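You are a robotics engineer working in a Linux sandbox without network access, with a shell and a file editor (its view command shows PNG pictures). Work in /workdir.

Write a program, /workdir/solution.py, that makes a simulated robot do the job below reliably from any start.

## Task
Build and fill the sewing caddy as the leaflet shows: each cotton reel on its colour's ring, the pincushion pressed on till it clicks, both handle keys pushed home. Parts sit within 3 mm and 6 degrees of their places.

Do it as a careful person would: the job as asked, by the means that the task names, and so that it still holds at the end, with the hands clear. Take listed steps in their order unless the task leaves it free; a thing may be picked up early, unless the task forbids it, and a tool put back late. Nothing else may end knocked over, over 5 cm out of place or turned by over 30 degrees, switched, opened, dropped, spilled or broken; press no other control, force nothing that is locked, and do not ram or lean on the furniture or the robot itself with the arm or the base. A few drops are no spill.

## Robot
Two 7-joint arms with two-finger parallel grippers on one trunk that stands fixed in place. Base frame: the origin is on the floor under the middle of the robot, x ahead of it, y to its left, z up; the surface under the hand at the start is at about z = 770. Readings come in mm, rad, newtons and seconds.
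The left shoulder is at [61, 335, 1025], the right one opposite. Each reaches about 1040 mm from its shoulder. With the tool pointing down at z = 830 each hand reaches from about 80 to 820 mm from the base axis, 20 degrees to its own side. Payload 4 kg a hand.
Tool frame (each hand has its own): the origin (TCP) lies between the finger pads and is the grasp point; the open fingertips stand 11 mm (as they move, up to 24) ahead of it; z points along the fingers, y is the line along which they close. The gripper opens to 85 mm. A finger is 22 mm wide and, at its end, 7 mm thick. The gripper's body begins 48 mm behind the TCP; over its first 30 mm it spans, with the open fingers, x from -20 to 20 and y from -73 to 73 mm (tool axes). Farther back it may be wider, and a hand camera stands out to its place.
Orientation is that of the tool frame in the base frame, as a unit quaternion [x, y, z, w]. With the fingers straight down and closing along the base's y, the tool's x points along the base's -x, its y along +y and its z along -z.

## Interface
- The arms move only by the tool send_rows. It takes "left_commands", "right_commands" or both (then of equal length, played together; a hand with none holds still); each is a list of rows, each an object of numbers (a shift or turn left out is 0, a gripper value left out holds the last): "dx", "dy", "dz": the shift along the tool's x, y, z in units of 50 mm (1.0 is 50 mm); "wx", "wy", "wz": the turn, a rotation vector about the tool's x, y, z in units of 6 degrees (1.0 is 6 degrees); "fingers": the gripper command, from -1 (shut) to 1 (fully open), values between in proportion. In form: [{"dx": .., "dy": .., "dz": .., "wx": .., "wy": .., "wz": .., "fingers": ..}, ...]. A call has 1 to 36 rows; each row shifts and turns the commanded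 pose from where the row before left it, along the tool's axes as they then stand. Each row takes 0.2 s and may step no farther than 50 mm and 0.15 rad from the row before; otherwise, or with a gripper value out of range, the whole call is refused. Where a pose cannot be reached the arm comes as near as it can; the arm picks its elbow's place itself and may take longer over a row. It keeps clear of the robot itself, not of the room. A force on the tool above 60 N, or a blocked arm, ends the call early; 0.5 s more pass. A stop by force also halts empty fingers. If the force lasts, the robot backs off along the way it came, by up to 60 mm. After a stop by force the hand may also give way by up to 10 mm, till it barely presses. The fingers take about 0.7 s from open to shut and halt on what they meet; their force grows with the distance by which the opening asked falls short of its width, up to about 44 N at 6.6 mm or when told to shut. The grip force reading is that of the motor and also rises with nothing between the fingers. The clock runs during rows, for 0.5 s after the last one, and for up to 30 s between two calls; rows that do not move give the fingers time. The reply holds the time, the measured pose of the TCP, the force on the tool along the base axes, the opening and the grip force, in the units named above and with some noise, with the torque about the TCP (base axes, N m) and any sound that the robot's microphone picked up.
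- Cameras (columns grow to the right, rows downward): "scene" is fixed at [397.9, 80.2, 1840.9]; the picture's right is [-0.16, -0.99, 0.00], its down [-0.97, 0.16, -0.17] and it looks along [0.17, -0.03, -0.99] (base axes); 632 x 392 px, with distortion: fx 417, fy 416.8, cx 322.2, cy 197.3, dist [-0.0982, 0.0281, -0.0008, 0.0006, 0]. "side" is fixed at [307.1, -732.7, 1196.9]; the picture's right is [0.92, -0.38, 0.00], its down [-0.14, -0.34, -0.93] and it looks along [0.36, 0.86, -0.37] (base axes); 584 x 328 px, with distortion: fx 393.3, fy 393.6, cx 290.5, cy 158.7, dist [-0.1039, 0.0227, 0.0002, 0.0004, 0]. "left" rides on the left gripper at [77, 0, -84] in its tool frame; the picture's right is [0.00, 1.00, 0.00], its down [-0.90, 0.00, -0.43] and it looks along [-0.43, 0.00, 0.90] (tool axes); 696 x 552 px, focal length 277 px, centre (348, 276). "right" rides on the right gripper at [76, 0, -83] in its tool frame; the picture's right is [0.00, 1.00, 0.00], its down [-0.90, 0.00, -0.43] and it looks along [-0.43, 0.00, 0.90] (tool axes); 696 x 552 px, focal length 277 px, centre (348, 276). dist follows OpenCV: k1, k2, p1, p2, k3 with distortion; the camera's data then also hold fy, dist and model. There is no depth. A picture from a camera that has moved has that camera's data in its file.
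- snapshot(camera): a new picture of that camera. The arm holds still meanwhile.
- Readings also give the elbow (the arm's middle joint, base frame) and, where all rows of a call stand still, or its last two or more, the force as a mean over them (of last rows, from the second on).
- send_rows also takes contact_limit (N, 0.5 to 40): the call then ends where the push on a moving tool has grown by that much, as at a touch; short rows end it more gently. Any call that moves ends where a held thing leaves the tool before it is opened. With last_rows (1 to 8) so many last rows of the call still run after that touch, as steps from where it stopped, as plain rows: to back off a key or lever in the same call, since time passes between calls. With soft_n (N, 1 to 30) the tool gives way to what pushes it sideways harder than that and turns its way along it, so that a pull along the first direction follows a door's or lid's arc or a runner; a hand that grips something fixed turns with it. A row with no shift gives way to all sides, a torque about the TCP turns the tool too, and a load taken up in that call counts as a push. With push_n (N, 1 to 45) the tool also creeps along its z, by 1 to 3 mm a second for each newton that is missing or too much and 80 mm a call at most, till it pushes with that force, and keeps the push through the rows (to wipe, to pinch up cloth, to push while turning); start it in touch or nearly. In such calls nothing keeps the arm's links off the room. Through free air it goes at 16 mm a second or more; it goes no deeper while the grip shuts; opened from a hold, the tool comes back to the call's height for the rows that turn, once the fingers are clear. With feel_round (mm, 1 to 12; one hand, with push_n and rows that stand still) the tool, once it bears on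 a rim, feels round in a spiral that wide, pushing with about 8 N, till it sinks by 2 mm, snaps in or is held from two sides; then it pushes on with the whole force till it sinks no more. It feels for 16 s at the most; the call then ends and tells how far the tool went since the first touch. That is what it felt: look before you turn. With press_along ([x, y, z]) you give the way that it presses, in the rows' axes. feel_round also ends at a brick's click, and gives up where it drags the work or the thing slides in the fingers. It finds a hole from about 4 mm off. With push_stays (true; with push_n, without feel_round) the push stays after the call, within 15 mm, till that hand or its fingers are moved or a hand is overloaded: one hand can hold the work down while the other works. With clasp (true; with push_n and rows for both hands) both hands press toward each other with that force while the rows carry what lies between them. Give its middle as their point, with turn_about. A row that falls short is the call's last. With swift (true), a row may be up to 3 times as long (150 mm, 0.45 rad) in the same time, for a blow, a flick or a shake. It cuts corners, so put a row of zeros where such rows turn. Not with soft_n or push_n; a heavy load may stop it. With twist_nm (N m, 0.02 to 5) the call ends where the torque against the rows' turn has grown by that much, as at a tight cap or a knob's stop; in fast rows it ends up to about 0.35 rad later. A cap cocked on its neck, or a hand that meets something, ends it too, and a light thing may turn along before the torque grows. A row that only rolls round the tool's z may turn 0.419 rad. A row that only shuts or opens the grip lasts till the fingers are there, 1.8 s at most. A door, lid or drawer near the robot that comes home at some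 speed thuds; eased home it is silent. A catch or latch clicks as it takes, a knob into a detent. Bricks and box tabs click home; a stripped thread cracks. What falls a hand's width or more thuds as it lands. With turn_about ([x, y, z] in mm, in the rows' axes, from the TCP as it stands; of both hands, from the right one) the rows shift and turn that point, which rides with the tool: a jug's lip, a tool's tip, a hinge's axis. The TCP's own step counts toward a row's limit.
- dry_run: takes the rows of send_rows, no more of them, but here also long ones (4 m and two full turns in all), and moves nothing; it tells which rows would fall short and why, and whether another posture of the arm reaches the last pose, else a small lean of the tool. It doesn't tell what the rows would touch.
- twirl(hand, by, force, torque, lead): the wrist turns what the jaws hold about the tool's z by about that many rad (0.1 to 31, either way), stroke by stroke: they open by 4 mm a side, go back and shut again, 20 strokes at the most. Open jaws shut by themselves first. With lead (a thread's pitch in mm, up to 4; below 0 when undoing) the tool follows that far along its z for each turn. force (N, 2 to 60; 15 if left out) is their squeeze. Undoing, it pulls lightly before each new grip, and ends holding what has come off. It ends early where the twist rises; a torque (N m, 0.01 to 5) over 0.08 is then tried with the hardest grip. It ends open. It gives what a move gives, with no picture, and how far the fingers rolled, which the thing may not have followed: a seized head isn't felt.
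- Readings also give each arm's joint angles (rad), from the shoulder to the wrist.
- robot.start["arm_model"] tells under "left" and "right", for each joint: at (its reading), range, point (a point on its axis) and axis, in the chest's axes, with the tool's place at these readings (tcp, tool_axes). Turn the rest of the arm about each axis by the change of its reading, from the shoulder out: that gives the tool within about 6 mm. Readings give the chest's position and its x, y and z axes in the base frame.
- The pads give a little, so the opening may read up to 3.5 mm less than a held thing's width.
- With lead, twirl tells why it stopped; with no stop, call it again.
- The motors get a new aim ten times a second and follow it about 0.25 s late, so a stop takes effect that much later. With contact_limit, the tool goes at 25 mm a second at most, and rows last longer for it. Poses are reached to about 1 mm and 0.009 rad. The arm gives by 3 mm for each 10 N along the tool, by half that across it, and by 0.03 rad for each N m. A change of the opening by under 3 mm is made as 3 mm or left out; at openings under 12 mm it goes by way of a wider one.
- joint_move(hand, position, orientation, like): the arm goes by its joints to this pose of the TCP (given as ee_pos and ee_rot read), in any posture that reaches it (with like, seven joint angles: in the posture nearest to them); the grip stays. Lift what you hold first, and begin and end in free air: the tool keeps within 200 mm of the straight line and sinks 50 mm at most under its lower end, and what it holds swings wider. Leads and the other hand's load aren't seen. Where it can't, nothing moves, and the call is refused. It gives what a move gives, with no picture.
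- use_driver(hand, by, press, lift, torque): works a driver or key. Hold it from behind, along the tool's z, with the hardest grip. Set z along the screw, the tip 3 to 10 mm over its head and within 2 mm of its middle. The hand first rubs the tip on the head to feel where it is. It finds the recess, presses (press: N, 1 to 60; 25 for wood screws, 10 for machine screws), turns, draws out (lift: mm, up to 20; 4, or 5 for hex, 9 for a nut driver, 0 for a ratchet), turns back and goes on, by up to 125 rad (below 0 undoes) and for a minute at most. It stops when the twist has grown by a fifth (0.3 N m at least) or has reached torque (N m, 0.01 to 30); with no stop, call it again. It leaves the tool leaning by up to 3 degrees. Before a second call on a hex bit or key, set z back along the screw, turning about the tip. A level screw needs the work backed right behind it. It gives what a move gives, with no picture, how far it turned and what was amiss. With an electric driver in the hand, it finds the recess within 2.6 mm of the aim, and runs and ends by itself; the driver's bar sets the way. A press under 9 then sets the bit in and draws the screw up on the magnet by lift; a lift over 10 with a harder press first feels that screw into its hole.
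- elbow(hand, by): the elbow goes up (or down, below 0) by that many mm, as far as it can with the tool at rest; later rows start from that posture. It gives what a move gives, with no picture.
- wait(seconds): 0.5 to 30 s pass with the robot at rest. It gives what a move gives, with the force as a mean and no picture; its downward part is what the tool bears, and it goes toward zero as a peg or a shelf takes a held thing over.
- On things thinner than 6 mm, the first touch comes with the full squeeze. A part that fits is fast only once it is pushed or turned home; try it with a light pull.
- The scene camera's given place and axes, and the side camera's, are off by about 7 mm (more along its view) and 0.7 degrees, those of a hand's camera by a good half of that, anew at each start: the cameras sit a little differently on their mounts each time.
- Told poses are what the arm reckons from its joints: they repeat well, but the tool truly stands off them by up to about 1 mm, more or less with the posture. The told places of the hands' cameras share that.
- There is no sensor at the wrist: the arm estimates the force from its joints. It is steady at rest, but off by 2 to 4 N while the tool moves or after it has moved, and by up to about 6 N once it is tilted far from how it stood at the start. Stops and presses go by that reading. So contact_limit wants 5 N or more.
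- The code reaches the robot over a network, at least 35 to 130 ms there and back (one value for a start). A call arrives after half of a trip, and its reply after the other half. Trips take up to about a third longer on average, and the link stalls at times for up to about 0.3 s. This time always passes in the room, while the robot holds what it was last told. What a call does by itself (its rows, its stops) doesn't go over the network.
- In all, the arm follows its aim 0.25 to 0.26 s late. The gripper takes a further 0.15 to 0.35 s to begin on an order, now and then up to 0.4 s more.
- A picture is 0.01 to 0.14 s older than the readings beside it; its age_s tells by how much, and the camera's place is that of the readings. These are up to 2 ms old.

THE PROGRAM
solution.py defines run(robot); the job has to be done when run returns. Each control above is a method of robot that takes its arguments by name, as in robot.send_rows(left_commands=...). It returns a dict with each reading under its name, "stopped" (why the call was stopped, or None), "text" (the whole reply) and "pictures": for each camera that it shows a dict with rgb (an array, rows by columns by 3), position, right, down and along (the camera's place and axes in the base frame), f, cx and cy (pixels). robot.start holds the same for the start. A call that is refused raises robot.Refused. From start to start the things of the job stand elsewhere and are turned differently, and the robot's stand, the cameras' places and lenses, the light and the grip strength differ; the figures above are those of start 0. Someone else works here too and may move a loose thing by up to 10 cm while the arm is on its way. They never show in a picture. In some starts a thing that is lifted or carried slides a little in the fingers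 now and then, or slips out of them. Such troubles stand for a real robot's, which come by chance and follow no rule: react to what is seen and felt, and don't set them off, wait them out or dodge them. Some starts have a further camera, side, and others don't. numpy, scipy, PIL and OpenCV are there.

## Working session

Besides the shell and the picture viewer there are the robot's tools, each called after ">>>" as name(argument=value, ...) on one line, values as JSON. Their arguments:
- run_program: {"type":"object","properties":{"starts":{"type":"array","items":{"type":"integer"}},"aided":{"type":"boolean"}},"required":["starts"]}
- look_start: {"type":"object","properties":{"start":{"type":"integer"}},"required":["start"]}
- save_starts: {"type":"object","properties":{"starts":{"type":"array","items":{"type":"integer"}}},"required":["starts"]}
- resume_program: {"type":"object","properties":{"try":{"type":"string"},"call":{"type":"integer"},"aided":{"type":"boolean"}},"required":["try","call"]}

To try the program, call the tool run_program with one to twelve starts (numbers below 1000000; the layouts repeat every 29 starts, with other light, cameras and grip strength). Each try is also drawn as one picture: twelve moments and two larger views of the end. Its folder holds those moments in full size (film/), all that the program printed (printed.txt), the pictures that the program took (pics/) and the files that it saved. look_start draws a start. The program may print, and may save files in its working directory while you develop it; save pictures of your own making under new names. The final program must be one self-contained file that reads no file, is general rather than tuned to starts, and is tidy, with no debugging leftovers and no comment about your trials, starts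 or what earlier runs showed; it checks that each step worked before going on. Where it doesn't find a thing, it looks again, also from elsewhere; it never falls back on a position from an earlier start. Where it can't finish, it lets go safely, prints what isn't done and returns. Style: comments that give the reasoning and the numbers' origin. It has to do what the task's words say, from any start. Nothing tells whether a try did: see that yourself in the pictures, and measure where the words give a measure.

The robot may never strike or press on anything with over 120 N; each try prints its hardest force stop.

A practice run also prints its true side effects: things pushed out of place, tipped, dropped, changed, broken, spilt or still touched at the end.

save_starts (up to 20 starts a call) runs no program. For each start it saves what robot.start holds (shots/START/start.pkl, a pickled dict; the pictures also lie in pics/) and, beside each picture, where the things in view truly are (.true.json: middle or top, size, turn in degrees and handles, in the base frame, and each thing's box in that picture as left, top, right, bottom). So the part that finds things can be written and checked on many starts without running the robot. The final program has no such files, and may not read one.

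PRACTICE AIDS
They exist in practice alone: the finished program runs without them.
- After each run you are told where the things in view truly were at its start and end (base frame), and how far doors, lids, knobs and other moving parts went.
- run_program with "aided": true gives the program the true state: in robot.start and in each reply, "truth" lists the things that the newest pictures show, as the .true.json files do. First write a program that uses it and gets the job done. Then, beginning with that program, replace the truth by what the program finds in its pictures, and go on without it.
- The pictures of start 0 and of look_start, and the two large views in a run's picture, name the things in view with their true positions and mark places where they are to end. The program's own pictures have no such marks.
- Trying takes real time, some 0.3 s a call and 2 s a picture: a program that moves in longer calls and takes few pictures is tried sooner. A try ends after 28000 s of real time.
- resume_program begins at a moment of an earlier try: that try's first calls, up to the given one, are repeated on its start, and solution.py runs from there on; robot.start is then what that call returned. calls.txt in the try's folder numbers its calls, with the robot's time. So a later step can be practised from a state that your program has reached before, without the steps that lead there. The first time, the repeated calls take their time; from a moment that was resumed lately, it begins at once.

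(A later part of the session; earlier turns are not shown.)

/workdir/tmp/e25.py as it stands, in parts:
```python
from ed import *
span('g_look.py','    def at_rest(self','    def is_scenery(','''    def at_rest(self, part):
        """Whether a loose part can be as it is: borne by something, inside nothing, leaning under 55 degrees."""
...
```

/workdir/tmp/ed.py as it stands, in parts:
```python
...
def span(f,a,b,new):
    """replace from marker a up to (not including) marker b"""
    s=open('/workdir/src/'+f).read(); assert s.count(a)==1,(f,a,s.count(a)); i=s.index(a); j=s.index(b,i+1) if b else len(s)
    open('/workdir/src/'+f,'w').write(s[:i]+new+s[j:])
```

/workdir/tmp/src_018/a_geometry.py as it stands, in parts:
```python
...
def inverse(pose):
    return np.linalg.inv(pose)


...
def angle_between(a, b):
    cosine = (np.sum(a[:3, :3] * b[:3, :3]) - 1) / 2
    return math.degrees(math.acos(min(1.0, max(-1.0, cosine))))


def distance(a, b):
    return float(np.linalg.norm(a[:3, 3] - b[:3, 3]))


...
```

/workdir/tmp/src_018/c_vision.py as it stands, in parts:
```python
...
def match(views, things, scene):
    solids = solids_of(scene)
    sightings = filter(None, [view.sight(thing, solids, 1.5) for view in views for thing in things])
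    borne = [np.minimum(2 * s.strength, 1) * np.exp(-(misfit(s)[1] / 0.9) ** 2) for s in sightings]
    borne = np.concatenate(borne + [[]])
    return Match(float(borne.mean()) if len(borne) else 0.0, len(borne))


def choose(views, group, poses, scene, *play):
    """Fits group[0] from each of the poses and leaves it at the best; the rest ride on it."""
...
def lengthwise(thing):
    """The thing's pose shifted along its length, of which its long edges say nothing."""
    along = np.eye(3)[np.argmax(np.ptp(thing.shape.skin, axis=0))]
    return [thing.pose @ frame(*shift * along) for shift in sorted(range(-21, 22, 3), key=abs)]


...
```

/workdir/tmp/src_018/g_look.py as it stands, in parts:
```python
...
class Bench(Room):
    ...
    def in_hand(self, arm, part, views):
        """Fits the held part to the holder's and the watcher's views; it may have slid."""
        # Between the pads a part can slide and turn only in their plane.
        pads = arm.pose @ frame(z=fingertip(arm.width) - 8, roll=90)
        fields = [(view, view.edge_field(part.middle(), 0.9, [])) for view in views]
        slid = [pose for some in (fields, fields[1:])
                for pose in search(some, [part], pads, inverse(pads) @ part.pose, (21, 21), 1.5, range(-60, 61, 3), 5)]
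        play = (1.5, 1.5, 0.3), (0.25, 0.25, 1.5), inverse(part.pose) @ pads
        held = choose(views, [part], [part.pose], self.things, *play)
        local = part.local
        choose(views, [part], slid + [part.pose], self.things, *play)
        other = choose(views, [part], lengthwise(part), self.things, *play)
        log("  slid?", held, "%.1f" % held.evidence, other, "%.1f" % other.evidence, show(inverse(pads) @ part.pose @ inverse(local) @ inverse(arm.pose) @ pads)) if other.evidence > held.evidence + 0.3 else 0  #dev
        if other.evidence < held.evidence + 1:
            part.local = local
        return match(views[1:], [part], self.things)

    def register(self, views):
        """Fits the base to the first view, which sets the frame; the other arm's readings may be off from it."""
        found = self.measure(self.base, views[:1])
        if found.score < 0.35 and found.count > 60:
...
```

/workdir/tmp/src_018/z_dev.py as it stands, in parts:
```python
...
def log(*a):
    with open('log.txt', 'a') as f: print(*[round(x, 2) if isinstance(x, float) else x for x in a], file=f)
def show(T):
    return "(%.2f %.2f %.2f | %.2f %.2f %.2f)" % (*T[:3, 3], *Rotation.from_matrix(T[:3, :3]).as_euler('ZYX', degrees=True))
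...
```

```bash
cd /workdir; cat src/f_room.py src/e_steps.py
```

```text
# ---------------------------------------------------------------- moving among the things

TABLE = 770.0    # the table's height as the task gives it
HOVER = 14.0     # how far over its hole or post a part is lined up


@dataclass
class Target:
    """The poses, all equally good, to which a part may be brought."""
    rest: Rest
    goals: list
    hovers: list     # for each goal, where the last straight stretch begins
    shorts: tuple
    seated: bool
    margin: float = 1.2    # to be kept between the fingers and other things
    landings: dict = field(default_factory=dict)


@dataclass
class Landing:
    cost: float
    goal: np.ndarray
    hover: np.ndarray
    short: float


@dataclass
class Plan:
    cost: float
    arm: Arm
    grasp: Grasp
    pick: np.ndarray    # the part's pose as the grasp takes it
    target: Target


def awkwardness(tool_pose):
    """Some tilt lets the hand's camera look straight down; much of it shortens the pads' contact."""
    tilt = tilt_of(tool_pose)
    return ((tilt - 12) / 20) ** 2 if -56 < tilt < 81 and abs(tool_pose[2, 1]) < 0.6 else math.inf


def detours(arm, start, goal):
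    """Ways from start to goal, as their corners: straight, then over the top, then roundabout."""
    yield [start, goal]
    top = max(start[2, 3], goal[2, 3])

    def corner(pose, height, draw, aside=0.0):
        inward = unit((arm.shoulder - pose[:3, 3]) * [1, 1, 0])
        return shifted(pose, (top + height - pose[2, 3]) * UP + draw * inward + aside * np.cross(UP, inward))

    # Far out the arm can't rise much, so the way may also be drawn in toward the shoulder.
    for height in (0, 25, 50, 80, 110, 150, 200):
        for draws in ((0, 0), (60, 0), (0, 60), (60, 60), (160, 160)):
            yield [start, corner(start, height, draws[0]), corner(goal, height, draws[1]), goal]
    chance = np.random.default_rng(0)
    for _ in range(120):
        yield [start, *[corner(pose, *chance.uniform((-20, -10, -120), (160, 200, 120))) for pose in (start, goal)], goal]


class Room:
    """What stands where, and the ways between."""

    def __init__(self, robot):
        self.robot = robot
        self.arms = Arm(robot, "left"), Arm(robot, "right")
        self.arms[0].other, self.arms[1].other = self.arms[::-1]
        self.base = Thing("base", BASE, frame(z=TABLE + 36))
        self.racks = Thing("reel rack", REEL_RACK, frame(z=TABLE + 24)), Thing("wood rack", WOOD_RACK, frame(z=TABLE + 26))
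        self.steps = kit(*self.racks)
        self.parts = sum(self.steps, [])
        self.fixed = Solids()
        self.at_first = [], []    # the first views, and the things as they stood then
        self.skins = {}

    @property
    def things(self):
        return [thing for thing in (self.base, *self.racks, *self.parts) if thing.known]

    def obstacles(self, *without):
        return self.fixed + solids_of(t for t in self.things if t not in without and t.parent not in self.arms)

    def hand_skin(self, opening):
        opening = min(round(opening), 85)
        if opening not in self.skins:
            self.skins[opening] = hand_solids(opening).skin(5.0)
        return self.skins[opening]

    @staticmethod
    def apart(arm, pose, skin, other):
        """How far this arm, at that pose, stays from the other arm's solids."""
        _, wrist, elbow = arm.posture(pose)
        links = np.vstack([np.linspace(wrist[0], elbow[0], 8), np.linspace(elbow[0], arm.shoulder, 8)])
        # The robot itself keeps its links' axes about 150 mm apart.
        return min(other.gap(carry(pose, skin[::3]), 60), other.gap(links, 140) - 80)

    def route(self, arm, start, goal, skin, obstacles, other, strain=4, spare=0):
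        """A way that keeps 12 mm and the spare from the things and 25 from the other arm, as legs, or None.

        Less will do near an end that has less room itself.  The joints' room may lack by strain.
        """
        ends = [obstacles.gap(carry(pose, skin)) for pose in (start, goal)]
        room = min(0, arm.room([start, goal]).min()) - strain
        near = min(25, *[self.apart(arm, pose, skin, other) - 5 for pose in (start, goal)])

        def clear(pose):
            need = min(12 + spare, *[min(gap, 3 + spare) + 0.3 * np.linalg.norm((pose - end)[:2, 3])
                                     for gap, end in zip(ends, (start, goal))])
            return obstacles.gap(carry(pose, skin), 13 + spare) > need - 0.7

        for corners, other_way in itertools.product(detours(arm, start, goal), (False, True)):
            legs = list(zip(corners, corners[1:], [other_way] if len(corners) == 2 else [False, other_way, False]))
            poses = sum((between(a, b, 12, 5, turn) for a, b, turn in legs), [])
            if other_way and abs(wrap(heading_of(goal) - heading_of(start))) < 60 or arm.room(poses).min() < room:
                continue
            if all(map(clear, poses[::4] + poses)) \
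                    and all(self.apart(arm, pose, skin, other) > near for pose in poses[::3]):
                return legs
        return None

    def drive(self, arm, goal, opening=None, may_clear=True):
        """Moves the hand to the goal, and returns whether it got there.  The other arm may have to step back."""
        skin = self.hand_skin(max(arm.width, opening or 0))
        if opening is not None:
            skin = np.vstack([skin, self.hand_skin(min(arm.width, opening))[::2]])
        if arm.load:
            skin = np.vstack([skin, carry(arm.load.local, arm.load.shape.skin)])

        def way(other):
            # A load may slide down in the fingers, so it gets spare room where that can be had.
            # At worst a strained arm falls short, which does no harm.
            wishes = [(4, 9)] * bool(arm.load) + [(4, 0), (70, 0)]
            ways = (self.route(arm, arm.pose, goal, skin, self.obstacles(), other, *wish) for wish in wishes)
            return next(filter(None, ways), None)

        legs = way(Solids())
        if legs and not all(self.apart(arm, pose, skin, arm.other.solids()) > 25
                            for a, b, turn in legs for pose in between(a, b, 30, 12, turn)):
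            if may_clear:
                self.make_way(arm)
            legs = way(arm.other.solids())
        if legs is None:
            raise Blocked(f"there is no clear way for the {arm.side} hand")
        poses = []
        for a, b, other_way in legs:
            if distance(a, b) > 1 or angle_between(a, b) > 0.2:
                # A row that stands still keeps the arm from cutting the corner.
                poses += between(a, b, 30 if arm.load else 45, 8, other_way) + [b]
        stopped = arm.follow(poses or [goal], opening)
        if stopped and stopped != OUT_OF_REACH:
            raise Trouble(f"the {arm.side} hand was stopped on its way: {stopped}")
        arm.raise_elbow()
        return distance(arm.pose, goal) < 6 and angle_between(arm.pose, goal) < 3

    def travel(self, arm, goal, opening=None, may_clear=True):
        """Takes the hand to the goal, with a fresh start if it falls short or rolls over on the way."""
        try:
            if self.drive(arm, goal, opening, may_clear) and (arm.load or not arm.twisted()):
                return
            if may_clear:
                self.make_way(arm)
            if arm.twisted():
                self.withdraw(arm)
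            if not self.drive(arm, goal, opening, may_clear):
                raise Blocked(f"the {arm.side} hand fell short of where it was to go")
        except Blocked:
            arm.balked.append(goal)
            raise

    def make_way(self, arm):
        """Withdraws the other arm; if this one hems it in, this one goes first."""
        try:
            self.withdraw(arm.other)
        except Blocked:
            self.withdraw(arm)
            self.withdraw(arm.other)

    def withdraw(self, arm):
        """Draws the arm back to its own side, above everything on the table."""
        goal = tool(12 * arm.outward, 0, arm.shoulder * [1, 1, 0] + (400, 100 * arm.outward, TABLE + 270))
        if distance(arm.pose, goal) > 20 and not self.drive(arm, goal, may_clear=False):
            arm.move(shifted(arm.pose, (goal - arm.pose)[2, 3] * UP), step=30)
        # A move by the joints may sink by 50 mm, and the tallest part is 157 mm high.
        if (arm.twisted() or distance(arm.pose, goal) > 20) and arm.pose[2, 3] > TABLE + 220:
            arm.untwist(goal)

    def free(self, arm, pose, margin=15):
        """Whether the empty hand can be at this pose."""
        return arm.room(pose)[0] > 5 and self.obstacles().gap(carry(pose, self.hand_skin(85))) > margin

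    def stance(self, arm, tools, raised, opening, obstacles, margin=1.2):
        """The best of the tool poses for this arm, as (cost, index), or None.

        The arm has to reach the raised pose that goes with it too, and to get away upward.
        """
        tools = np.array(tools)
        room = np.minimum(arm.room(tools), arm.room(raised))
        # The arm is most at ease well within its reach, its hand heading away from its shoulder.
        askew = np.array([wrap(heading_of(pose) - arm.bearing(pose[:3, 3])) for pose in tools])
        costs = np.maximum(45 - np.minimum(room, arm.room(frame(z=60) @ raised)), 0) / 9 + (askew / 70) ** 2
        best, skin = None, self.hand_skin(opening)
        for k in np.argsort(costs):
            if best and costs[k] >= best[0]:
                break
            if room[k] < 0:
                continue
            gap = obstacles.gap(carry(tools[k], skin), 4)
            if gap > margin:
                gap = min(gap, *[obstacles.gap(carry(shifted(tools[k], z * UP), skin), 4) for z in (15, 35)])
            if gap > margin and not (best and best[0] < costs[k] + 4 - gap):
                best = costs[k] + 4 - gap, k
        return best

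    def seating(self, part):
        """The part's seat as a target."""
        rest, travel = part.kind.rests[0], part.kind.travel
        goals = [self.base.pose @ part.seat @ turn for turn in rest.alike]
        back, up = (travel + 5, HOVER) if part.shape is KEY else (travel, HOVER)
        return Target(rest, goals, [shifted(part.short_of(goal, back), up * UP) for goal in goals], part.kind.shorts, True)

    def clearing(self, part, rest, shorts=(0, 3)):
        """The roomiest spots of bare table between the robot and the kit, as a target."""
        others = solids_of(thing for thing in self.things if thing is not part)
        # The table begins some 300 mm before the robot; both arms reach best in the middle.
        spots = [np.array([x, y, TABLE]) for x in range(380, 620, 20) for y in range(-380, 381, 20)]
        spots.sort(key=lambda spot: 0.12 * math.hypot(spot[0] - 450, spot[1]) - others.gap(spot[None], 90))
        chosen = []
        for spot in spots:
            if len(chosen) < 3 and all(np.linalg.norm(spot - other) > 140 for other in chosen):
                chosen.append(spot)
        turns = range(0, 360, 30 if rest.period > ROUND else ROUND)
        goals = [frame(*spot, yaw=yaw) @ rest.pose for spot in chosen for yaw in turns]
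        goals = [goal for goal in goals if others.gap(carry(goal, part.shape.skin)) > 12]
        return Target(rest, goals, [shifted(goal, 25 * UP) for goal in goals], shorts, False)

    def landing(self, arm, part, grasp, target):
        """How this arm best brings the part to the target in this grasp, or None."""
        if (arm, grasp) not in target.landings:
            target.landings[arm, grasp] = None
            for short in target.shorts if target.goals and awkwardness(target.goals[0] @ grasp.pose) < math.inf else ():
                ends = [part.short_of(goal, short) if target.seated else shifted(goal, short * UP) for goal in target.goals]
                best = self.stance(arm, np.array(ends) @ grasp.pose, np.array(target.hovers) @ grasp.pose,
                                   grasp.width + 6, self.obstacles(part), target.margin)
                if best:
                    cost, k = best
                    target.landings[arm, grasp] = Landing(cost + (short - target.shorts[0]) / 2, target.goals[k], target.hovers[k], short)
                    break
        return target.landings[arm, grasp]

    def footing(self, arm, grasp, picks, obstacles):
        """The best of a part's equal poses for this arm to take it in this grasp, as in stance."""
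        # The fingertips may come right down to what the part lies on: they feel their way there.
        tools = frame(z=3) @ picks @ grasp.pose
        return self.stance(arm, tools, frame(z=35) @ tools, grasp.width + grasp.play, obstacles)

    def in_reach(self, part, pose, obstacles):
        """Whether any hand could take the part if it lay so."""
        picks = np.array([pose @ turn for turn in part.rest.alike])
        return any(self.footing(arm, grasp, picks, obstacles) for grasp in part.rest.grasps for arm in self.arms)

    def blocker(self, part):
        """The neighbour that has to go before any hand can take the part, or None."""
        near = [other for other in self.parts if other.known and other is not part and other.parent is not self.base]
        near.sort(key=lambda other: other.solids().gap(part.skin(), 200))
        for count in range(min(5, len(near) + 1)):
            if self.in_reach(part, part.pose, self.obstacles(part, *near[:count])):
                return near[count - 1] if count else None
        return None

    def way_out(self, part):
        """The level shift after which the part has most room and a hand can take it, or None."""
        obstacles, skin = self.obstacles(part), part.skin()
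        # A tall part would tip over rather than slide.
        if part.parent or np.ptp(skin[:, 2]) > 55 or self.in_reach(part, part.pose, obstacles):
            return None
        # Only what stands beside it counts, not what it lies on.
        skin = skin[skin[:, 2] > skin[:, 2].min() + 5] if np.ptp(skin[:, 2]) > 8 else skin + 6 * UP
        least = min(obstacles.gap(skin), 1) - 0.7
        for far in (8, 16, 24, 36):
            shifts = [shift for shift in band((8, 0)) * far / 8
                      if all(obstacles.gap(skin + share * shift) > least for share in (0.25, 0.5, 0.75, 1))]
            for shift in sorted(shifts, key=lambda shift: -obstacles.gap(skin + shift))[:6]:
                if self.in_reach(part, shifted(part.pose, shift), obstacles):
                    return shift
        return None

    def plan(self, part, pose, rest, target, routed=True):
        """The easiest way for one hand to take the part from this pose to the target, or None."""
        def least(grasp):
            return grasp.cost + awkwardness(pose @ grasp.pose) + awkwardness(target.goals[0] @ grasp.pose)

        obstacles, best = self.obstacles(part), None
        picks = np.array([pose @ turn for turn in rest.alike])
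        for grasp, arm in itertools.product(sorted(rest.grasps, key=least) if target.goals else (), self.arms):
            if least(grasp) >= (best.cost if best else math.inf):
                break
            put = (grasp.final or not target.seated) and self.landing(arm, part, grasp, target)
            pick = put and self.footing(arm, grasp, picks, obstacles)
            if not pick or (best and best.cost <= least(grasp) + pick[0] + put.cost):
                continue
            skin = np.vstack([self.hand_skin(grasp.width), carry(inverse(grasp.pose), part.shape.skin)])
            start = frame(z=38) @ picks[pick[1]] @ grasp.pose
            if not routed or self.route(arm, start, put.hover @ grasp.pose, skin, obstacles, Solids()):
                best = Plan(least(grasp) + pick[0] + put.cost, arm, grasp, picks[pick[1]], target)
                if not routed:
                    break
        return best

    def plan_relay(self, part):
        """A way to a clear spot where the part lies better for the rest of its way, or None."""
        seat, rests = self.seating(part), part.kind.rests
        targets = [self.clearing(part, rest) for rest in rests[:rests.index(part.rest) + 1] if rest.steady]
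        for target in targets:
            onward = [k for k, goal in enumerate(target.goals) if self.plan(part, goal, target.rest, seat, routed=False)]
            good = Target(target.rest, [target.goals[k] for k in onward], [target.hovers[k] for k in onward], target.shorts, False)
            plan = self.plan(part, part.pose, part.rest, good)
            if plan:
                return plan
        return next(filter(None, (self.plan(part, part.pose, part.rest, target) for target in targets)), None)


# ---------------------------------------------------------------- the leaflet's steps

@dataclass(eq=False)
class Grasp:
    pose: np.ndarray    # of the tool, in the frame of what it holds
    width: float
    cost: float = 0.0
    low: float = math.inf    # the fingertips' height over the foot of what it holds
    play: float = 10.0       # how much wider than the part the fingers come down
    final: bool = True       # whether it will do for seating the part


def grasps(headings, width, low, depth, at=(0, 0), cost=0.0, tilts=range(-40, 51, 5), **more):
    """Grasps with the fingertips' lowest corner at height low.

    The pads lie over the point at with the spot that is depth behind their tips.
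    """
    found = []
    for heading, tilt in itertools.product(headings, tilts):
        # A pad is 22 mm wide, so a tilt lowers one of its corners.
        height = low + depth * math.cos(math.radians(tilt)) + 11 * abs(math.sin(math.radians(tilt)))
        pose = tool(heading, tilt, (*at, height)) @ frame(z=depth - fingertip(width))
        found.append(Grasp(pose, width, cost, low, **more))
    return found


class Rest:
    """A way for a part to stand or lie on a flat top, and the grasps that it then offers."""

    def __init__(self, pose, period, offered, steady=True):
        self.pose = pose        # of the part, in a frame on that top
        self.period = period    # turned about the vertical by this much, it is the same again
        self.steady = steady    # whether it can be set down so
        self.alike = [inverse(pose) @ frame(yaw=yaw) @ pose for yaw in range(0, 360, period)]
        self.grasps = [replace(grasp, pose=inverse(pose) @ grasp.pose) for grasp in offered]


ROUND = 10    # the period of round things: fine enough to choose a heading for the hand


def standing(period, offered, steady=True):
    return Rest(frame(), period, offered, steady)


def fallen(shape, turn, period, low, across, spots=(0,), endwise=None):
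    """The part turned over, with its middle above the origin.

    It offers grasps across its y, where it is so wide, at the spots along its x.  Against a
    wall, a grasp from end to end may serve, or one with the fingers barely open.
    """
    pose = turn @ frame(*-shape.middle)
    pose[2, 3] -= carry(pose, shape.skin)[:, 2].min()
    corner = carry(pose, shape.skin).max(0)
    offers = [((0, 180), across, spot, abs(spot - spots[0]) / 20) for spot in spots]
    offers += [((90, -90), endwise, 0, 6)] if endwise else []
    offered = []
    for (headings, width, spot, cost), play in itertools.product(offers, (10, 4)):
        pad = np.array([(x, 0, fingertip(width) - back) for x in range(-11, 12) for back in range(12)])
        # A hand that leans one way as it takes the part and the other way as it lets go turns it
        # through a right angle.  Only a corner of each pad then touches, and must not miss.
        for grasp in grasps(headings, width, low, 3, (spot, 0), cost + 10 - play, range(-50, 61, 5), play=play):
            points = carry(grasp.pose, pad)
            touch, inner = points[points[:, 2] < corner[2]].mean(0), np.maximum(corner - 4, 0)
            offered.append(replace(grasp, pose=shifted(grasp.pose, (np.clip(touch, -inner, inner) - touch) * [1, 1, 0])))
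    return Rest(pose, period, offered)


@dataclass(eq=False)
class Kind:
    shape: Shape
    travel: float    # from where the part meets its hole or post to where it is home
    shorts: tuple    # how far before that it may be let go, if the fingers have no room
    rests: list      # as in the caddy first, then the fewer quarter turns from that the earlier


TOPPLED, UPSIDE_DOWN = frame(pitch=90), frame(pitch=180)
KINDS = {
    "divider": Kind(DIVIDER, 19, (0, 5, 10), [
        standing(180, grasps([90], 5, 21.5, 7) + grasps([90], 5, 21.5, 7, (0, -18), cost=3)
                 + grasps([0], 73, 21.5, 6, cost=8), steady=False),
        fallen(DIVIDER, TOPPLED, 180, 0.8, 73, (9, 0), 36)]),
    "ribbon spool": Kind(RIBBON, 30, (8, 12, 18), [
        standing(ROUND, grasps([0], 44.4, 10, 4)),
        fallen(RIBBON, TOPPLED, 180, 12, 44.4, (6, 0), 24)]),
    "thimble": Kind(THIMBLE, 15, (0, 4, 8), [
        standing(ROUND, grasps([0], 19, 4, 8)),
        fallen(THIMBLE, frame(pitch=96), 360, 1.5, 19, (0,), 23),
        fallen(THIMBLE, UPSIDE_DOWN, ROUND, 10, 20)]),
    "pincushion": Kind(CUSHION, 7.5, (0, 3), [
        standing(ROUND, grasps([0], 43, 18, 3)),
        fallen(CUSHION, TOPPLED, 360, 11, 43, (-2, -9), 43),
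        fallen(CUSHION, UPSIDE_DOWN, ROUND, 20, 43)]),
    "pin": Kind(PIN, 23.5, (0, 6, 12), [
        standing(ROUND, grasps([0], 6, 54, 14), steady=False),
        fallen(PIN, TOPPLED, 180, 0.5, 6, (26, 36, 14, 2))]),
    "reel": Kind(REEL, 61.5, (0, 15, 30), [
        standing(ROUND, grasps([0], 30, 30, 9) + grasps([0], 30, 37, 6, cost=3)),
        fallen(REEL, TOPPLED, 180, 5, 30, (20, 0), 52)]),
    "upright": Kind(UPRIGHT, 26, (0, 10), [
        standing(180, grasps([90], 12, 98, 14) + grasps([0], 32, 92, 12, cost=2)),
        fallen(UPRIGHT, TOPPLED, 360, 1.2, 32, (25, 0, -30, -62)),
        fallen(UPRIGHT, TOPPLED @ frame(yaw=90), 360, 6, 12, (25, 0, -30, -62))]),
    "handle bar": Kind(BAR, 31, (0,), [
        standing(180, grasps([0], 34, -4, 8) + grasps([0], 34, 1, 6, cost=2) + [
            grasp for x in (-138, -100, -50, 50, 100, 138)
            for grasp in grasps([0], 34, 1, 6, (x, 0), abs(x) / 10, (0, 15, 30), final=False)])]),
    "key": Kind(KEY, 24, (12, 15, 18), [
        standing(360, grasps([0, 180], 16, 2.5, 4, (-2, 0))),
        fallen(KEY, frame(pitch=-90), 360, 1.2, 16, (0, -4), 15),
        fallen(KEY, frame(roll=90), 360, 1.2, 15, (-12, -8)),
        fallen(KEY, frame(roll=-90), 360, 1.2, 15, (-12, -8)),
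        fallen(KEY, frame(roll=180), 360, 1.2, 16, (-12, -8))]),
}


class Part(Thing):
    """A part of the kit, with its seat: the pose in the base's frame in which it is home."""

    def __init__(self, name, rack, place, seat):
        self.kind = KINDS[name]
        super().__init__(name, self.kind.shape, place, rack)
        self.seat, self.rest = seat, self.kind.rests[0]
        self.done = False
        self.clicked = False
        self.berth = rack, place
        self.origin = None    # its pose and rest when a hand last went for it
        self.target = None    # where it is being carried
        self.attempts = 0     # how often it has been offered to its seat in the present grasp
        self.last = None      # where it was when it was lost
        self.phantoms = []    # places where it seemed to be, but no hand could take it
        self.tint = None      # a reel's colour

    def lose(self):
        """Its whereabouts are unknown from now on; its pose is where it was last."""
        self.put(self.pose, None)
        self.known = self.done = False

    def pivot(self):
        """A frame in the part's middle whose z is up as the part rests."""
        pivot = inverse(self.rest.pose)
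        pivot[:3, 3] = self.shape.middle
        return pivot

    def short_of(self, goal, short):
        """The pose so far before the goal: a key goes home along its shank, all else straight down."""
        return shifted(goal, -short * goal[:3, 0] if self.shape is KEY else short * UP)


def kit(reel_rack, wood_rack):
    """The leaflet's steps in their order, with each part where its rack has a place for it."""
    return [
        [Part("divider", wood_rack, frame(x, -5, -12), frame(side * SLOT_X, POST_Y, -19))
         for x, side in ((-10, 1), (-70, -1))],
        *[[Part(name, reel_rack, frame(x, -95), frame(post, POST_Y, POCKET_FLOOR))]
          for name, x, post in (("ribbon spool", 72, 71), ("thimble", 0, 0), ("pincushion", -72, -71))],
        [Part("pin", reel_rack, frame(42 * k, 100, -19), frame(x, RING_Y, -23.5))
         for k, x in zip(range(-2, 3), RING_X)],
        [Part("reel", reel_rack, frame(*place), frame(x, RING_Y))
         for place, x in zip(((0, -25), (-36, 35), (72, -25), (-72, -25), (36, 35)), RING_X)],
        [Part("upright", wood_rack, frame(x, 85, -20), frame(side * MORTISE_X, 0, -26))
         for x, side in ((-10, 1), (-70, -1))],
        [Part("handle bar", wood_rack, frame(68, 0, 10, 90), frame(z=SHOULDER_Z))],
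        # A key is home when its head meets the tenon: half a tenon and half a head before its middle.
        [Part("key", wood_rack, frame(x, -104, 0, 90), frame(yaw=yaw) @ frame(MORTISE_X - 14, 0, SHOULDER_Z + 12))
         for x, yaw in ((-10, 0), (-70, 180))]]
```

```bash
cd /workdir; cat tmp/ed.py; cat t11.py; cat dev.py | head -80; cat tmp/u5.py
```

```text
def sub(f,a,b,n=1):
    s=open('/workdir/src/'+f).read(); assert s.count(a)>=1,(f,a)
    assert n==0 or s.count(a)==n,(f,a,s.count(a))
    open('/workdir/src/'+f,'w').write(s.replace(a,b))
def span(f,a,b,new):
    """replace from marker a up to (not including) marker b"""
    s=open('/workdir/src/'+f).read(); assert s.count(a)==1,(f,a,s.count(a)); i=s.index(a); j=s.index(b,i+1) if b else len(s)
    open('/workdir/src/'+f,'w').write(s[:i]+new+s[j:])
import dev,re
from dev import *
from t15 import chain
# t11.py RUN START STATE ...: recognise again (STATE>1000 or negative: log line)
dev.log=lambda *a:print(*a) if a[0]=='SPOT' else None
a=list(map(int,sys.argv[1:]));ims=[]
for r,s,n in zip(a[::3],a[1::3],a[2::3]):
    if n<0:
        L=open(rundir(r,s)+'/log.txt').read().split('\n')[:-n]
        n=next(k for k in [int(l.split()[1]) for l in L if l.startswith('   view')][::-1] if glob.glob(rundir(r,s)+'/s%03d.pkl'%k))
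    j,V,p=getjob(rundir(r,s),n);t=time.time()
    c=np.append(p.middle()[:2],790);p.known=False
    print(s,n,j.recognise(p,V,c,120,.48),time.time()-t);p.known=True
    ims+=[overlay(v,v.rgb,[p],j.things,s=3,pad=25) for v in V]
    print(chain(j,p))
tile(ims,'tmp/o.png',W=1500)
# offline helpers: loads the program's parts into one namespace
import glob,pickle,sys,time,json
for _f in sorted(glob.glob('/workdir/src/[a-y]_*.py')): exec(compile(open(_f).read(),_f,'exec'))
np.set_printoptions(suppress=True,precision=2,linewidth=170)
def load(f): return pickle.load(open(f,'rb'))
from ef import tile
def gamma(im,g=.7): return np.clip((im/255.)**g*1.15*255,0,255).astype(np.uint8)
def overlay(view,rgb,things,scene,crop=None,s=2,pad=25):
    sol=solids_of(scene);S=[x for x in (view.sight(t,sol,1.5) for t in things) if x]
    if crop is None:
        u=np.vstack([view.project(carry(t.pose,t.shape.skin)) for t in things[:1]])
        lo=np.clip(u.min(0)-pad,0,view.size-20).astype(int);hi=np.clip(u.max(0)+pad,lo+20,view.size).astype(int);crop=(lo[1],hi[1],lo[0],hi[0])
    im=cv2.resize(gamma(rgb[crop[0]:crop[1],crop[2]:crop[3],::-1]),None,fx=s,fy=s,interpolation=cv2.INTER_CUBIC)
    for x in S:
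        P,e,_=misfit(x)
        for p,ee,k in zip((view.project(P)-[crop[2],crop[0]]+.5)*s-.5,e,x.strength):
            cv2.circle(im,(int(round(p[0])),int(round(p[1]))),1,(0,255,0) if k>.2 and abs(ee)<.7 else (0,0,255),-1)
    return im
def log(*a): print(*[round(x,2) if isinstance(x,float) else x for x in a])
def show(T): return "(%.2f %.2f %.2f | %.2f %.2f %.2f)" % (*T[:3, 3], *Rotation.from_matrix(T[:3, :3]).as_euler('ZYX', degrees=True))
def keep_view(v): pass
def keep_state(*a): pass
class _A:
    lens=(276.8,np.array([347.5,275.5]),np.array([696,552]));mount=np.eye(4)
def piclist(D): return sorted([f for f in glob.glob(D+'/pics/*.png') if f.endswith(('left.png','right.png')) and not f.split('/')[-1].startswith('000_')],key=lambda f:int(f.split('/')[-1].split('_')[0]))
def getview(D,n):
    d=load(f'{D}/v{n:03d}.pkl');v=View.__new__(View);Camera.__init__(v,_A,d['tool'],Solids(*d['robot']));v.local=d['local'];v.side=d['side'];v.width=d['width'];v.number=n
    v.rgb=cv2.imdecode(d['png'],1) if 'png' in d else cv2.imread(piclist(D)[n])[:,:,::-1].copy();rgb=np.minimum(v.rgb/np.percentile(v.rgb,99.8),1).astype(np.float32);v.lab=cv2.GaussianBlur(cv2.cvtColor(rgb,cv2.COLOR_RGB2Lab),(0,0),.6);return v
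def getstate(D,n):
    d=load(f'{D}/s{n:03d}.pkl');V=[]
    for k,l in d['views']: v=getview(D,k);v.local=l;V.append(v)
    T=[Thing(a,globals()[b],c) for a,b,c,_ in d['things']]
    for t,(_,_,c,p) in zip(T,d['things']):
        t.holder=p if isinstance(p,str) else None
        if isinstance(p,int): t.put(c,T[p])
    p=T[d['part']] if d['part'] is not None else None
    if 'more' in d: T=[t for t,m in zip(T,d['more']) if m['known'] or t is p]
    return V,T,p
def rundir(n,s=None): return sorted(glob.glob(f'/workdir/runs/{n:03d}_*'+('' if s is None else f'start{s}')))[0]
class Rb:
    def __init__(s,k): s.start=load(f'/workdir/shots/{k%29}/start.pkl')
def getjob(D,n):
    """a Job in the saved state n, with its views and the part in focus"""
    d=load(f'{D}/s{n:03d}.pkl' if n>=0 else f'{D}/x{-n:03d}.pkl');j=Job(Rb(int(D.split('start')[-1])));T=[j.base,*j.racks,*j.parts]
    for t,(_,_,pose,par),m in zip(T,d['things'],d['more']):
        t.put(pose,T[par] if isinstance(par,int) else None);t.known=m['known']
        if 'seat' in m: t.seat,t.done,t.rest,t.tint=m['seat'],m['done'],t.kind.rests[m['rest']],m.get('tint');t.origin=m['origin'] and (m['origin'][0],t.kind.rests[m['origin'][1]])
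    j.fixed=Solids(*d['fixed']);V=[]
    for a,m in zip(j.arms,d['arms']): a.mount=m['mount']
    for k,l in d['views']: v=getview(D,k);v.local=l;V.append(v)
    return j,V,T[d['part']]
def firstviews(D):
    L=open(D+'/log.txt').read().split('\n');k=next(i for i,l in enumerate(L) if l.startswith('leaflet'))
    c=max(i for i,l in enumerate(L[:k]) if l.startswith('calibrate'))
    ns=[0,1]+[int(l.split()[1]) for l in L[c:k] if l.startswith('   view')]
    f=sorted(glob.glob(D+'/s*.pkl'))[0];j=_getjob(D,int(f[-7:-4]))[0];V=[getview(D,n) for n in ns]
    for v in V: v.local=v.tool@j.arms[v.side=='right'].mount
    return j,V
_getjob=getjob
def getjob(D,n):
    j,V,p=_getjob(D,n);j0,V0=firstviews(D);j.at_first=V0,[Thing(t.name,t.shape,t.pose) for t in j0.things]
    return j,V,p
import sys; sys.path.insert(0,'/workdir')
import dev
from spots import *
ev=[e for e in events() if e[3]=='thimble' and e[4]>3]
cases=[]
for D,n,i,name,worth,l in ev:
    if ('017_start67' in D and n>44): continue
    j,V,p=dev._getjob(D,n);p.known=True
    if '018_start77' in D and n in (42,94):
        if n==42: m=p.middle();p.put(frame(*m[:2],794,-58+180)@p.rest.pose,None)
        else: m=p.middle();p.rest=p.kind.rests[2];p.put(frame(*m[:2],770)@p.rest.pose,None)
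    T=[t for t in j.things if t is p or math.dist(t.middle(),p.middle())<80]
    cases.append((V,p,T,p.pose,D[-11:]+' %d'%n))
def make(a):
    lip,inner,r0,z0,r1,z1,top,h=a
    return Shape(THIMBLE.solids,[circle(lip,0),circle(inner,0),circle(top,h)],[(r0,z0,r1,z1)])
def total(sh,v=False):
    s=0
    for V,p,T,pose,name in cases:
        p.shape=sh;f=choose(V,[p],[pose],T,(2,2,1),(1,1,3) if p.rest.period>ROUND else (1,1,.1),p.pivot());s+=f.score
        if v: print(name,p.kind.rests.index(p.rest),f,end=' | ')
    return s/len(cases)
print(total(THIMBLE,1))
a=np.array([10,8.4,9.5,2,7.7,21,6.8,23]);best=total(make(a))
for it in range(2):
    for k in (0,1,2,4,6,7):
        for d in (-.6,-.3,.3,.6):
            b=a.copy();b[k]+=d;s=total(make(b))
            if s>best+.002: best,a=s,b
    print(a,best,flush=True)
total(make(a),1)
```

```bash
cd /workdir/tmp; cat > e19.py <<'EOF'
from ed import *
span('g_look.py','''        held = choose(views, [part], [part.pose], self.things, *play)
        local = part.local''','''        return match(views[1:], [part], self.things)''','''        held = choose(views, [part], [part.pose], self.things, *play)
        best, believed = (held.evidence + 1, part.local), inverse(part.pose) @ pads
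        for round_ in range(2):
            for pose in lengthwise(part) if round_ else slid:
                found = choose(views, [part], [pose], self.things, *play)
                # The farther it would have slid, the more evidence that takes: a small part has few edges.
                now = inverse(part.pose) @ pads
                worth = found.evidence - angle_between(believed, now) / 15 - distance(believed, now) / 12
                log("  slid?", held, "%.1f" % held.evidence, found, "%.1f %.1f" % (found.evidence, worth), show(inverse(now) @ believed)) if found.evidence > held.evidence + 1 and worth > best[0] - 1.5 else 0  #dev
                best = max(best, (worth, part.local), key=lambda entry: entry[0])
            part.local = best[1]
''')
EOF
cd /workdir; grep -h "slid?" runs/01[3-8]*/log.txt | awk '{d=$5-$3; if (d>1) print}' | wc -l;  for d in runs/01[6-8]*; do grep -A1 "slid?" $d/log.txt | grep -v '^--' | paste - - | awk -v d=$(basename $d) '{g=$5-$3; if (g>1) print d,$2,$3,$4,$5,$6,$7,$8,$10,$11,$12,$14,$15}'; done | cut -c1-150 | head -80; cat t2.py | head -30
```

```text
170
016_start43 0.75/130 12.7 0.78/130 13.8 (-0.11 -0.14 -0.06 -0.32 0.25 0.46) divider base
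016_start43 0.61/99 7.8 0.64/107 8.9 (-0.20 0.00 -0.05 -0.73 -0.04 -0.15) pincushion base
016_start43 0.68/73 8.1 0.77/85 10.8 (-1.43 8.89 -0.14 0.12 0.04 0.27) pin base
016_start43 0.71/199 14.4 0.74/205 15.6 (1.99 -1.83 -0.08 0.23 -0.49 -0.25) upright base
016_start45 0.71/128 11.5 0.77/133 13.5 (-0.10 0.15 -0.01 -0.42 0.02 0.74) divider base
016_start45 0.58/126 7.8 0.62/128 9.1 (0.08 -0.46 -0.34 -0.79 -0.00 -0.01) pincushion base
016_start45 0.69/63 7.8 0.79/69 10.2 (-0.46 0.76 -0.46 -0.39 -0.05 -0.09) pin base
016_start45 0.73/130 12.2 0.80/127 14.1 (-0.36 -0.11 0.02 -0.72 -0.02 -0.06) reel base
016_start45 0.71/126 11.4 0.77/126 13.1 (-0.41 -0.04 -0.03 -0.84 0.01 0.06) reel base
016_start46 0.64/243 13.2 0.67/243 14.3 (0.01 -0.01 0.06 0.02 -0.34 -0.09) upright base
016_start47 0.63/73 7.1 0.71/76 9.0 (0.67 -0.16 -0.00 4.61 0.02 0.13) key base
016_start48 0.51/122 5.9 0.59/100 7.4 (0.10 -0.15 -0.04 4.42 0.00 -0.00) pincushion base
016_start48 0.64/75 7.4 0.69/77 8.5 (-1.74 2.17 -0.03 -0.72 0.00 0.01) pin base
016_start48 0.64/76 7.4 0.74/79 9.8 (-2.65 4.46 -0.01 -5.32 -0.02 -0.12) pin base
016_start48 0.51/78 4.7 0.83/71 11.1 (6.37 -7.63 0.01 6.41 0.01 0.11) pin base
016_start48 0.52/303 9.8 0.66/322 16.0 (-8.63 -2.17 -0.09 0.01 -0.00 -0.04) handle bar
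016_start49 0.72/107 10.8 0.78/114 12.7 (0.23 0.79 -0.24 0.47 -0.50 -1.00) divider base
016_start49 0.59/75 6.2 0.72/61 8.3 (-5.41 28.40 -0.08 0.09 0.00 0.02) pin base
016_start49 0.56/106 6.7 0.76/84 10.5 (1.73 -19.38 -0.16 -2.02 0.01 0.05) pin base
016_start49 0.26/149 -1.2 0.83/160 16.7 (-3.73 15.81 -0.09 1.12 -0.33 -2.08) reel base
016_start49 0.66/228 13.8 0.70/222 15.0 (-0.15 0.20 -0.04 -0.05 -0.03 -0.10) upright base
016_start50 0.71/123 11.4 0.79/123 13.7 (-0.07 0.08 0.13 -0.10 0.39 0.92) divider base
016_start50 0.60/131 8.7 0.73/126 12.1 (-0.51 1.84 0.28 -0.64 0.74 1.09) divider base
016_start50 0.57/45 4.5 0.67/42 6.0 (-2.08 2.97 0.21 -1.51 -0.00 -0.04) thimble base
016_start50 0.73/228 16.1 0.76/224 17.3 (-0.16 0.17 0.09 0.02 -0.46 0.41) upright base
016_start50 0.47/62 3.3 0.74/20 4.9 (-21.11 23.32 0.24 -47.79 -0.07 -0.00) key base
016_start50 0.24/20 -0.7 0.78/20 5.4 (0.93 0.03 -0.01 3.36 0.00 0.00) key base
016_start50 0.22/20 -0.9 0.74/20 4.9 (1.38 -2.95 -0.00 -0.38 -0.00 0.00) key base
016_start50 0.17/69 -2.7 0.63/106 8.6 (23.16 11.61 0.19 52.73 0.05 -0.08) key base
016_start50 0.62/106 8.2 0.78/96 11.7 (3.59 -5.03 -0.03 -1.67 0.02 0.01) key base
016_start51 0.69/152 12.0 0.73/153 13.4 (-0.96 1.31 -0.06 -0.11 0.14 0.19) upright base
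016_start52 0.65/133 10.1 0.72/132 12.0 (-0.48 0.86 -0.08 -0.50 0.32 0.56) divider base
016_start52 0.58/70 5.9 0.66/68 7.5 (-1.74 -0.86 -0.21 -1.98 0.05 0.21) pin base
016_start52 0.61/71 6.5 0.72/68 8.7 (-0.41 -3.91 0.16 -2.03 -0.02 -0.16) pin base
016_start52 0.32/143 0.6 0.65/149 10.7 (-0.69 6.90 0.06 2.44 -0.12 -0.67) reel base
016_start52 0.62/216 11.7 0.70/213 14.5 (-0.32 0.40 0.65 0.17 0.38 0.15) upright base
016_start53 0.70/123 11.1 0.78/125 13.3 (0.09 0.49 0.31 0.12 0.53 0.98) divider base
016_start53 0.55/135 7.3 0.59/135 8.4 (0.08 -0.27 -0.02 -1.02 0.03 0.15) pincushion base
016_start53 0.58/71 6.0 0.66/81 8.1 (-7.72 14.99 0.11 -6.57 0.03 0.15) pin base
016_start53 0.35/85 1.1 0.65/72 7.5 (8.66 -12.63 -0.08 6.78 -0.00 0.07) pin base
016_start53 0.63/243 12.7 0.67/239 14.2 (-0.42 -0.15 0.02 -0.43 -0.01 -0.05) upright base
016_start53 0.61/301 13.4 0.65/302 15.2 (-0.75 0.03 0.14 -0.17 0.18 -0.14) handle bar
016_start55 0.73/119 11.8 0.78/119 13.0 (0.01 -0.03 -0.12 -0.10 0.08 0.41) divider base
016_start55 0.53/73 4.9 0.63/77 7.2 (-9.20 12.68 -0.17 -8.05 -0.02 -0.08) pin base
016_start55 0.42/82 2.8 0.85/72 11.6 (10.61 -10.72 -0.00 8.98 -0.01 0.02) pin base
016_start55 0.62/71 6.7 0.68/68 7.9 (1.30 -1.60 0.17 0.50 -0.01 -0.09) pin base
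017_start50 0.65/124 9.7 0.72/118 11.3 (0.05 0.62 0.27 0.02 0.57 0.55) divider base
017_start50 0.67/54 6.7 0.77/54 8.6 (-1.83 2.31 -0.00 0.17 -0.09 -0.05) thimble base
017_start50 0.50/52 3.6 0.68/54 7.0 (-1.82 1.88 0.24 0.39 -0.04 -0.02) thimble base
017_start50 0.53/69 4.7 0.79/81 11.0 (-1.75 10.07 0.19 -0.05 -0.06 -0.27) pin base
017_start50 0.32/120 0.6 0.78/131 13.8 (-2.97 16.86 0.08 2.49 0.08 0.43) reel base
017_start56 0.72/119 11.4 0.88/127 16.4 (-0.12 1.67 0.01 0.77 0.00 1.87) divider base
017_start56 0.54/113 6.4 0.58/125 7.7 (-0.22 0.02 -0.09 -2.52 -0.09 -0.28) pincushion base
017_start56 0.70/104 10.1 0.78/101 12.1 (0.99 0.00 0.96 0.25 -0.25 -0.06) pin base
017_start57 0.59/175 9.6 0.68/172 12.6 (-0.51 0.90 -0.10 -0.03 0.83 0.40) upright base
017_start57 0.52/186 7.6 0.59/161 9.3 (-1.47 -1.55 -0.16 -1.22 -0.03 -0.15) upright base
017_start57 0.44/173 4.6 0.67/197 13.1 (2.29 0.20 0.58 1.62 -0.73 -0.67) upright base
017_start57 0.17/234 -4.8 0.65/292 15.1 (18.09 18.72 -0.19 -34.86 0.18 -0.44) upright base
017_start57 0.69/308 17.0 0.72/312 18.6 (-0.19 -0.38 0.38 0.10 0.87 0.37) upright base
017_start57 0.67/78 8.2 0.76/78 10.1 (-0.27 -0.59 -0.02 2.65 -0.02 -0.00) key base
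017_start61 0.71/107 10.5 0.78/113 12.8 (0.09 0.08 0.10 -0.29 0.35 0.70) divider base
017_start61 0.70/129 11.3 0.74/137 12.9 (0.13 0.07 0.15 -0.10 0.27 0.87) divider base
017_start61 0.65/65 7.0 0.74/63 8.8 (0.67 -2.39 -0.12 -0.37 -0.02 -0.03) pin base
017_start62 0.63/77 7.2 0.81/64 10.2 (-3.06 19.34 -0.03 -0.14 0.03 0.23) pin base
017_start62 0.73/100 10.8 0.74/126 12.4 (-2.60 16.26 0.01 -0.10 -0.01 -0.02) pin base
017_start62 0.51/134 6.0 0.69/102 9.9 (2.53 -16.55 0.08 0.07 -0.01 -0.09) pin base
017_start62 0.66/102 9.1 0.72/98 10.5 (-0.12 -1.37 -0.19 -0.28 0.00 0.03) pin base
017_start63 0.65/126 9.9 0.73/133 12.4 (-0.01 -0.01 0.07 -0.12 0.22 1.01) divider base
017_start63 0.70/131 11.4 0.77/138 13.9 (0.02 0.03 0.15 -0.07 0.23 1.01) divider base
017_start63 0.55/65 5.1 0.62/69 6.7 (-0.82 -0.71 0.51 -3.06 0.11 0.29) pin base
017_start64 0.60/134 8.7 0.64/136 9.8 (0.03 -0.06 0.11 -0.03 -0.10 -0.57) ribbon spool
017_start64 0.23/239 -2.6 0.64/205 12.0 (-23.94 20.84 0.27 17.65 0.35 0.61) upright base
017_start64 0.57/201 9.6 0.62/215 11.7 (-2.49 4.23 0.10 -0.19 -0.45 -0.73) upright base
017_start64 0.51/150 6.5 0.68/136 11.0 (-1.44 -0.48 0.18 -1.05 0.31 0.30) upright base
017_start65 0.62/133 9.3 0.78/133 13.9 (1.21 -0.88 0.01 0.22 0.16 0.11) divider base
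017_start65 0.54/99 6.0 0.59/124 8.0 (-0.36 1.38 -0.19 -4.56 -0.11 -0.32) pincushion base
017_start65 0.66/71 7.6 0.73/75 9.4 (-0.31 0.36 -0.36 -0.03 -0.00 0.03) pin base
017_start66 0.62/68 6.6 0.77/65 9.5 (2.25 -3.15 0.15 1.25 -0.03 -0.12) pin base
017_start66 0.54/93 5.7 0.62/94 7.7 (0.20 1.17 0.04 -5.11 -0.06 -0.12) key base
017_start67 0.42/134 3.5 0.48/108 4.6 (-0.27 1.13 0.33 23.08 -0.00 0.03) pincushion base
from dev import *
class Rb:
    def __init__(s,k): s.start=load(f'shots/{k}/start.pkl')
def truth(k):
    T=[]
    for c in ('scene','left','right','side'):
        try: T+=json.load(open(f'shots/{k}/pics/000_{c}.true.json'))['things']
        except FileNotFoundError: pass
    return T
def setup(k,cls=None):
    T=truth(k);f=lambda n:[t for t in T if t['name']==n]
    R=(cls or Room)(Rb(k))
    b=f('sewing caddy base')[0];R.base.local=frame(*b['centre'][:2],806,b['yaw'])
    b=f('red cotton reel')[0];R.racks[0].local=frame(*b['centre'][:2],794,b['yaw'])@frame(-36,-35)
    b=f('caddy handle bar')[0];R.racks[1].local=frame(*b['centre'][:2],796,b['yaw']-90)@frame(-68,0)
    U=[]
    for t in f('caddy upright'):
        if not any(abs(t['centre'][0]-u['centre'][0])+abs(t['centre'][1]-u['centre'][1])<5 for u in U): U.append(t)
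    for p,t in zip([p for p in R.parts if p.name=='upright'],U): p.put(frame(*t['centre'][:2],t['foot_top_z'][0],t['yaw']),None)
    for t in (R.base,*R.racks,*R.parts): t.known=True
    far=max(carry(R.base.pose,BASE.skin)[:,0].max()+10,815)
    R.fixed=box(250,1500,-1000,1000,700,770)+box(0,60,-320,200,0,320).at(frame(far,0,770,pitch=24))
    return R
def chain(R,p):
    o=''
    for i in range(4):
        pl=R.plan(p,p.pose,p.rest,R.seating(p)) or R.plan_relay(p)
        if not pl: return o+'NONE'
        L=R.landing(pl.arm,p,pl.grasp,pl.target)
        o+=f"{pl.arm.side[0]}{tilt_of(pl.pick@pl.grasp.pose):.0f}"+(f",{tilt_of(L.goal@pl.grasp.pose):.0f}" if p.rest is not pl.target.rest else '')+f"/{pl.cost:.0f}"+(f's{L.short}' if L.short!=pl.target.shorts[0] else '')
```

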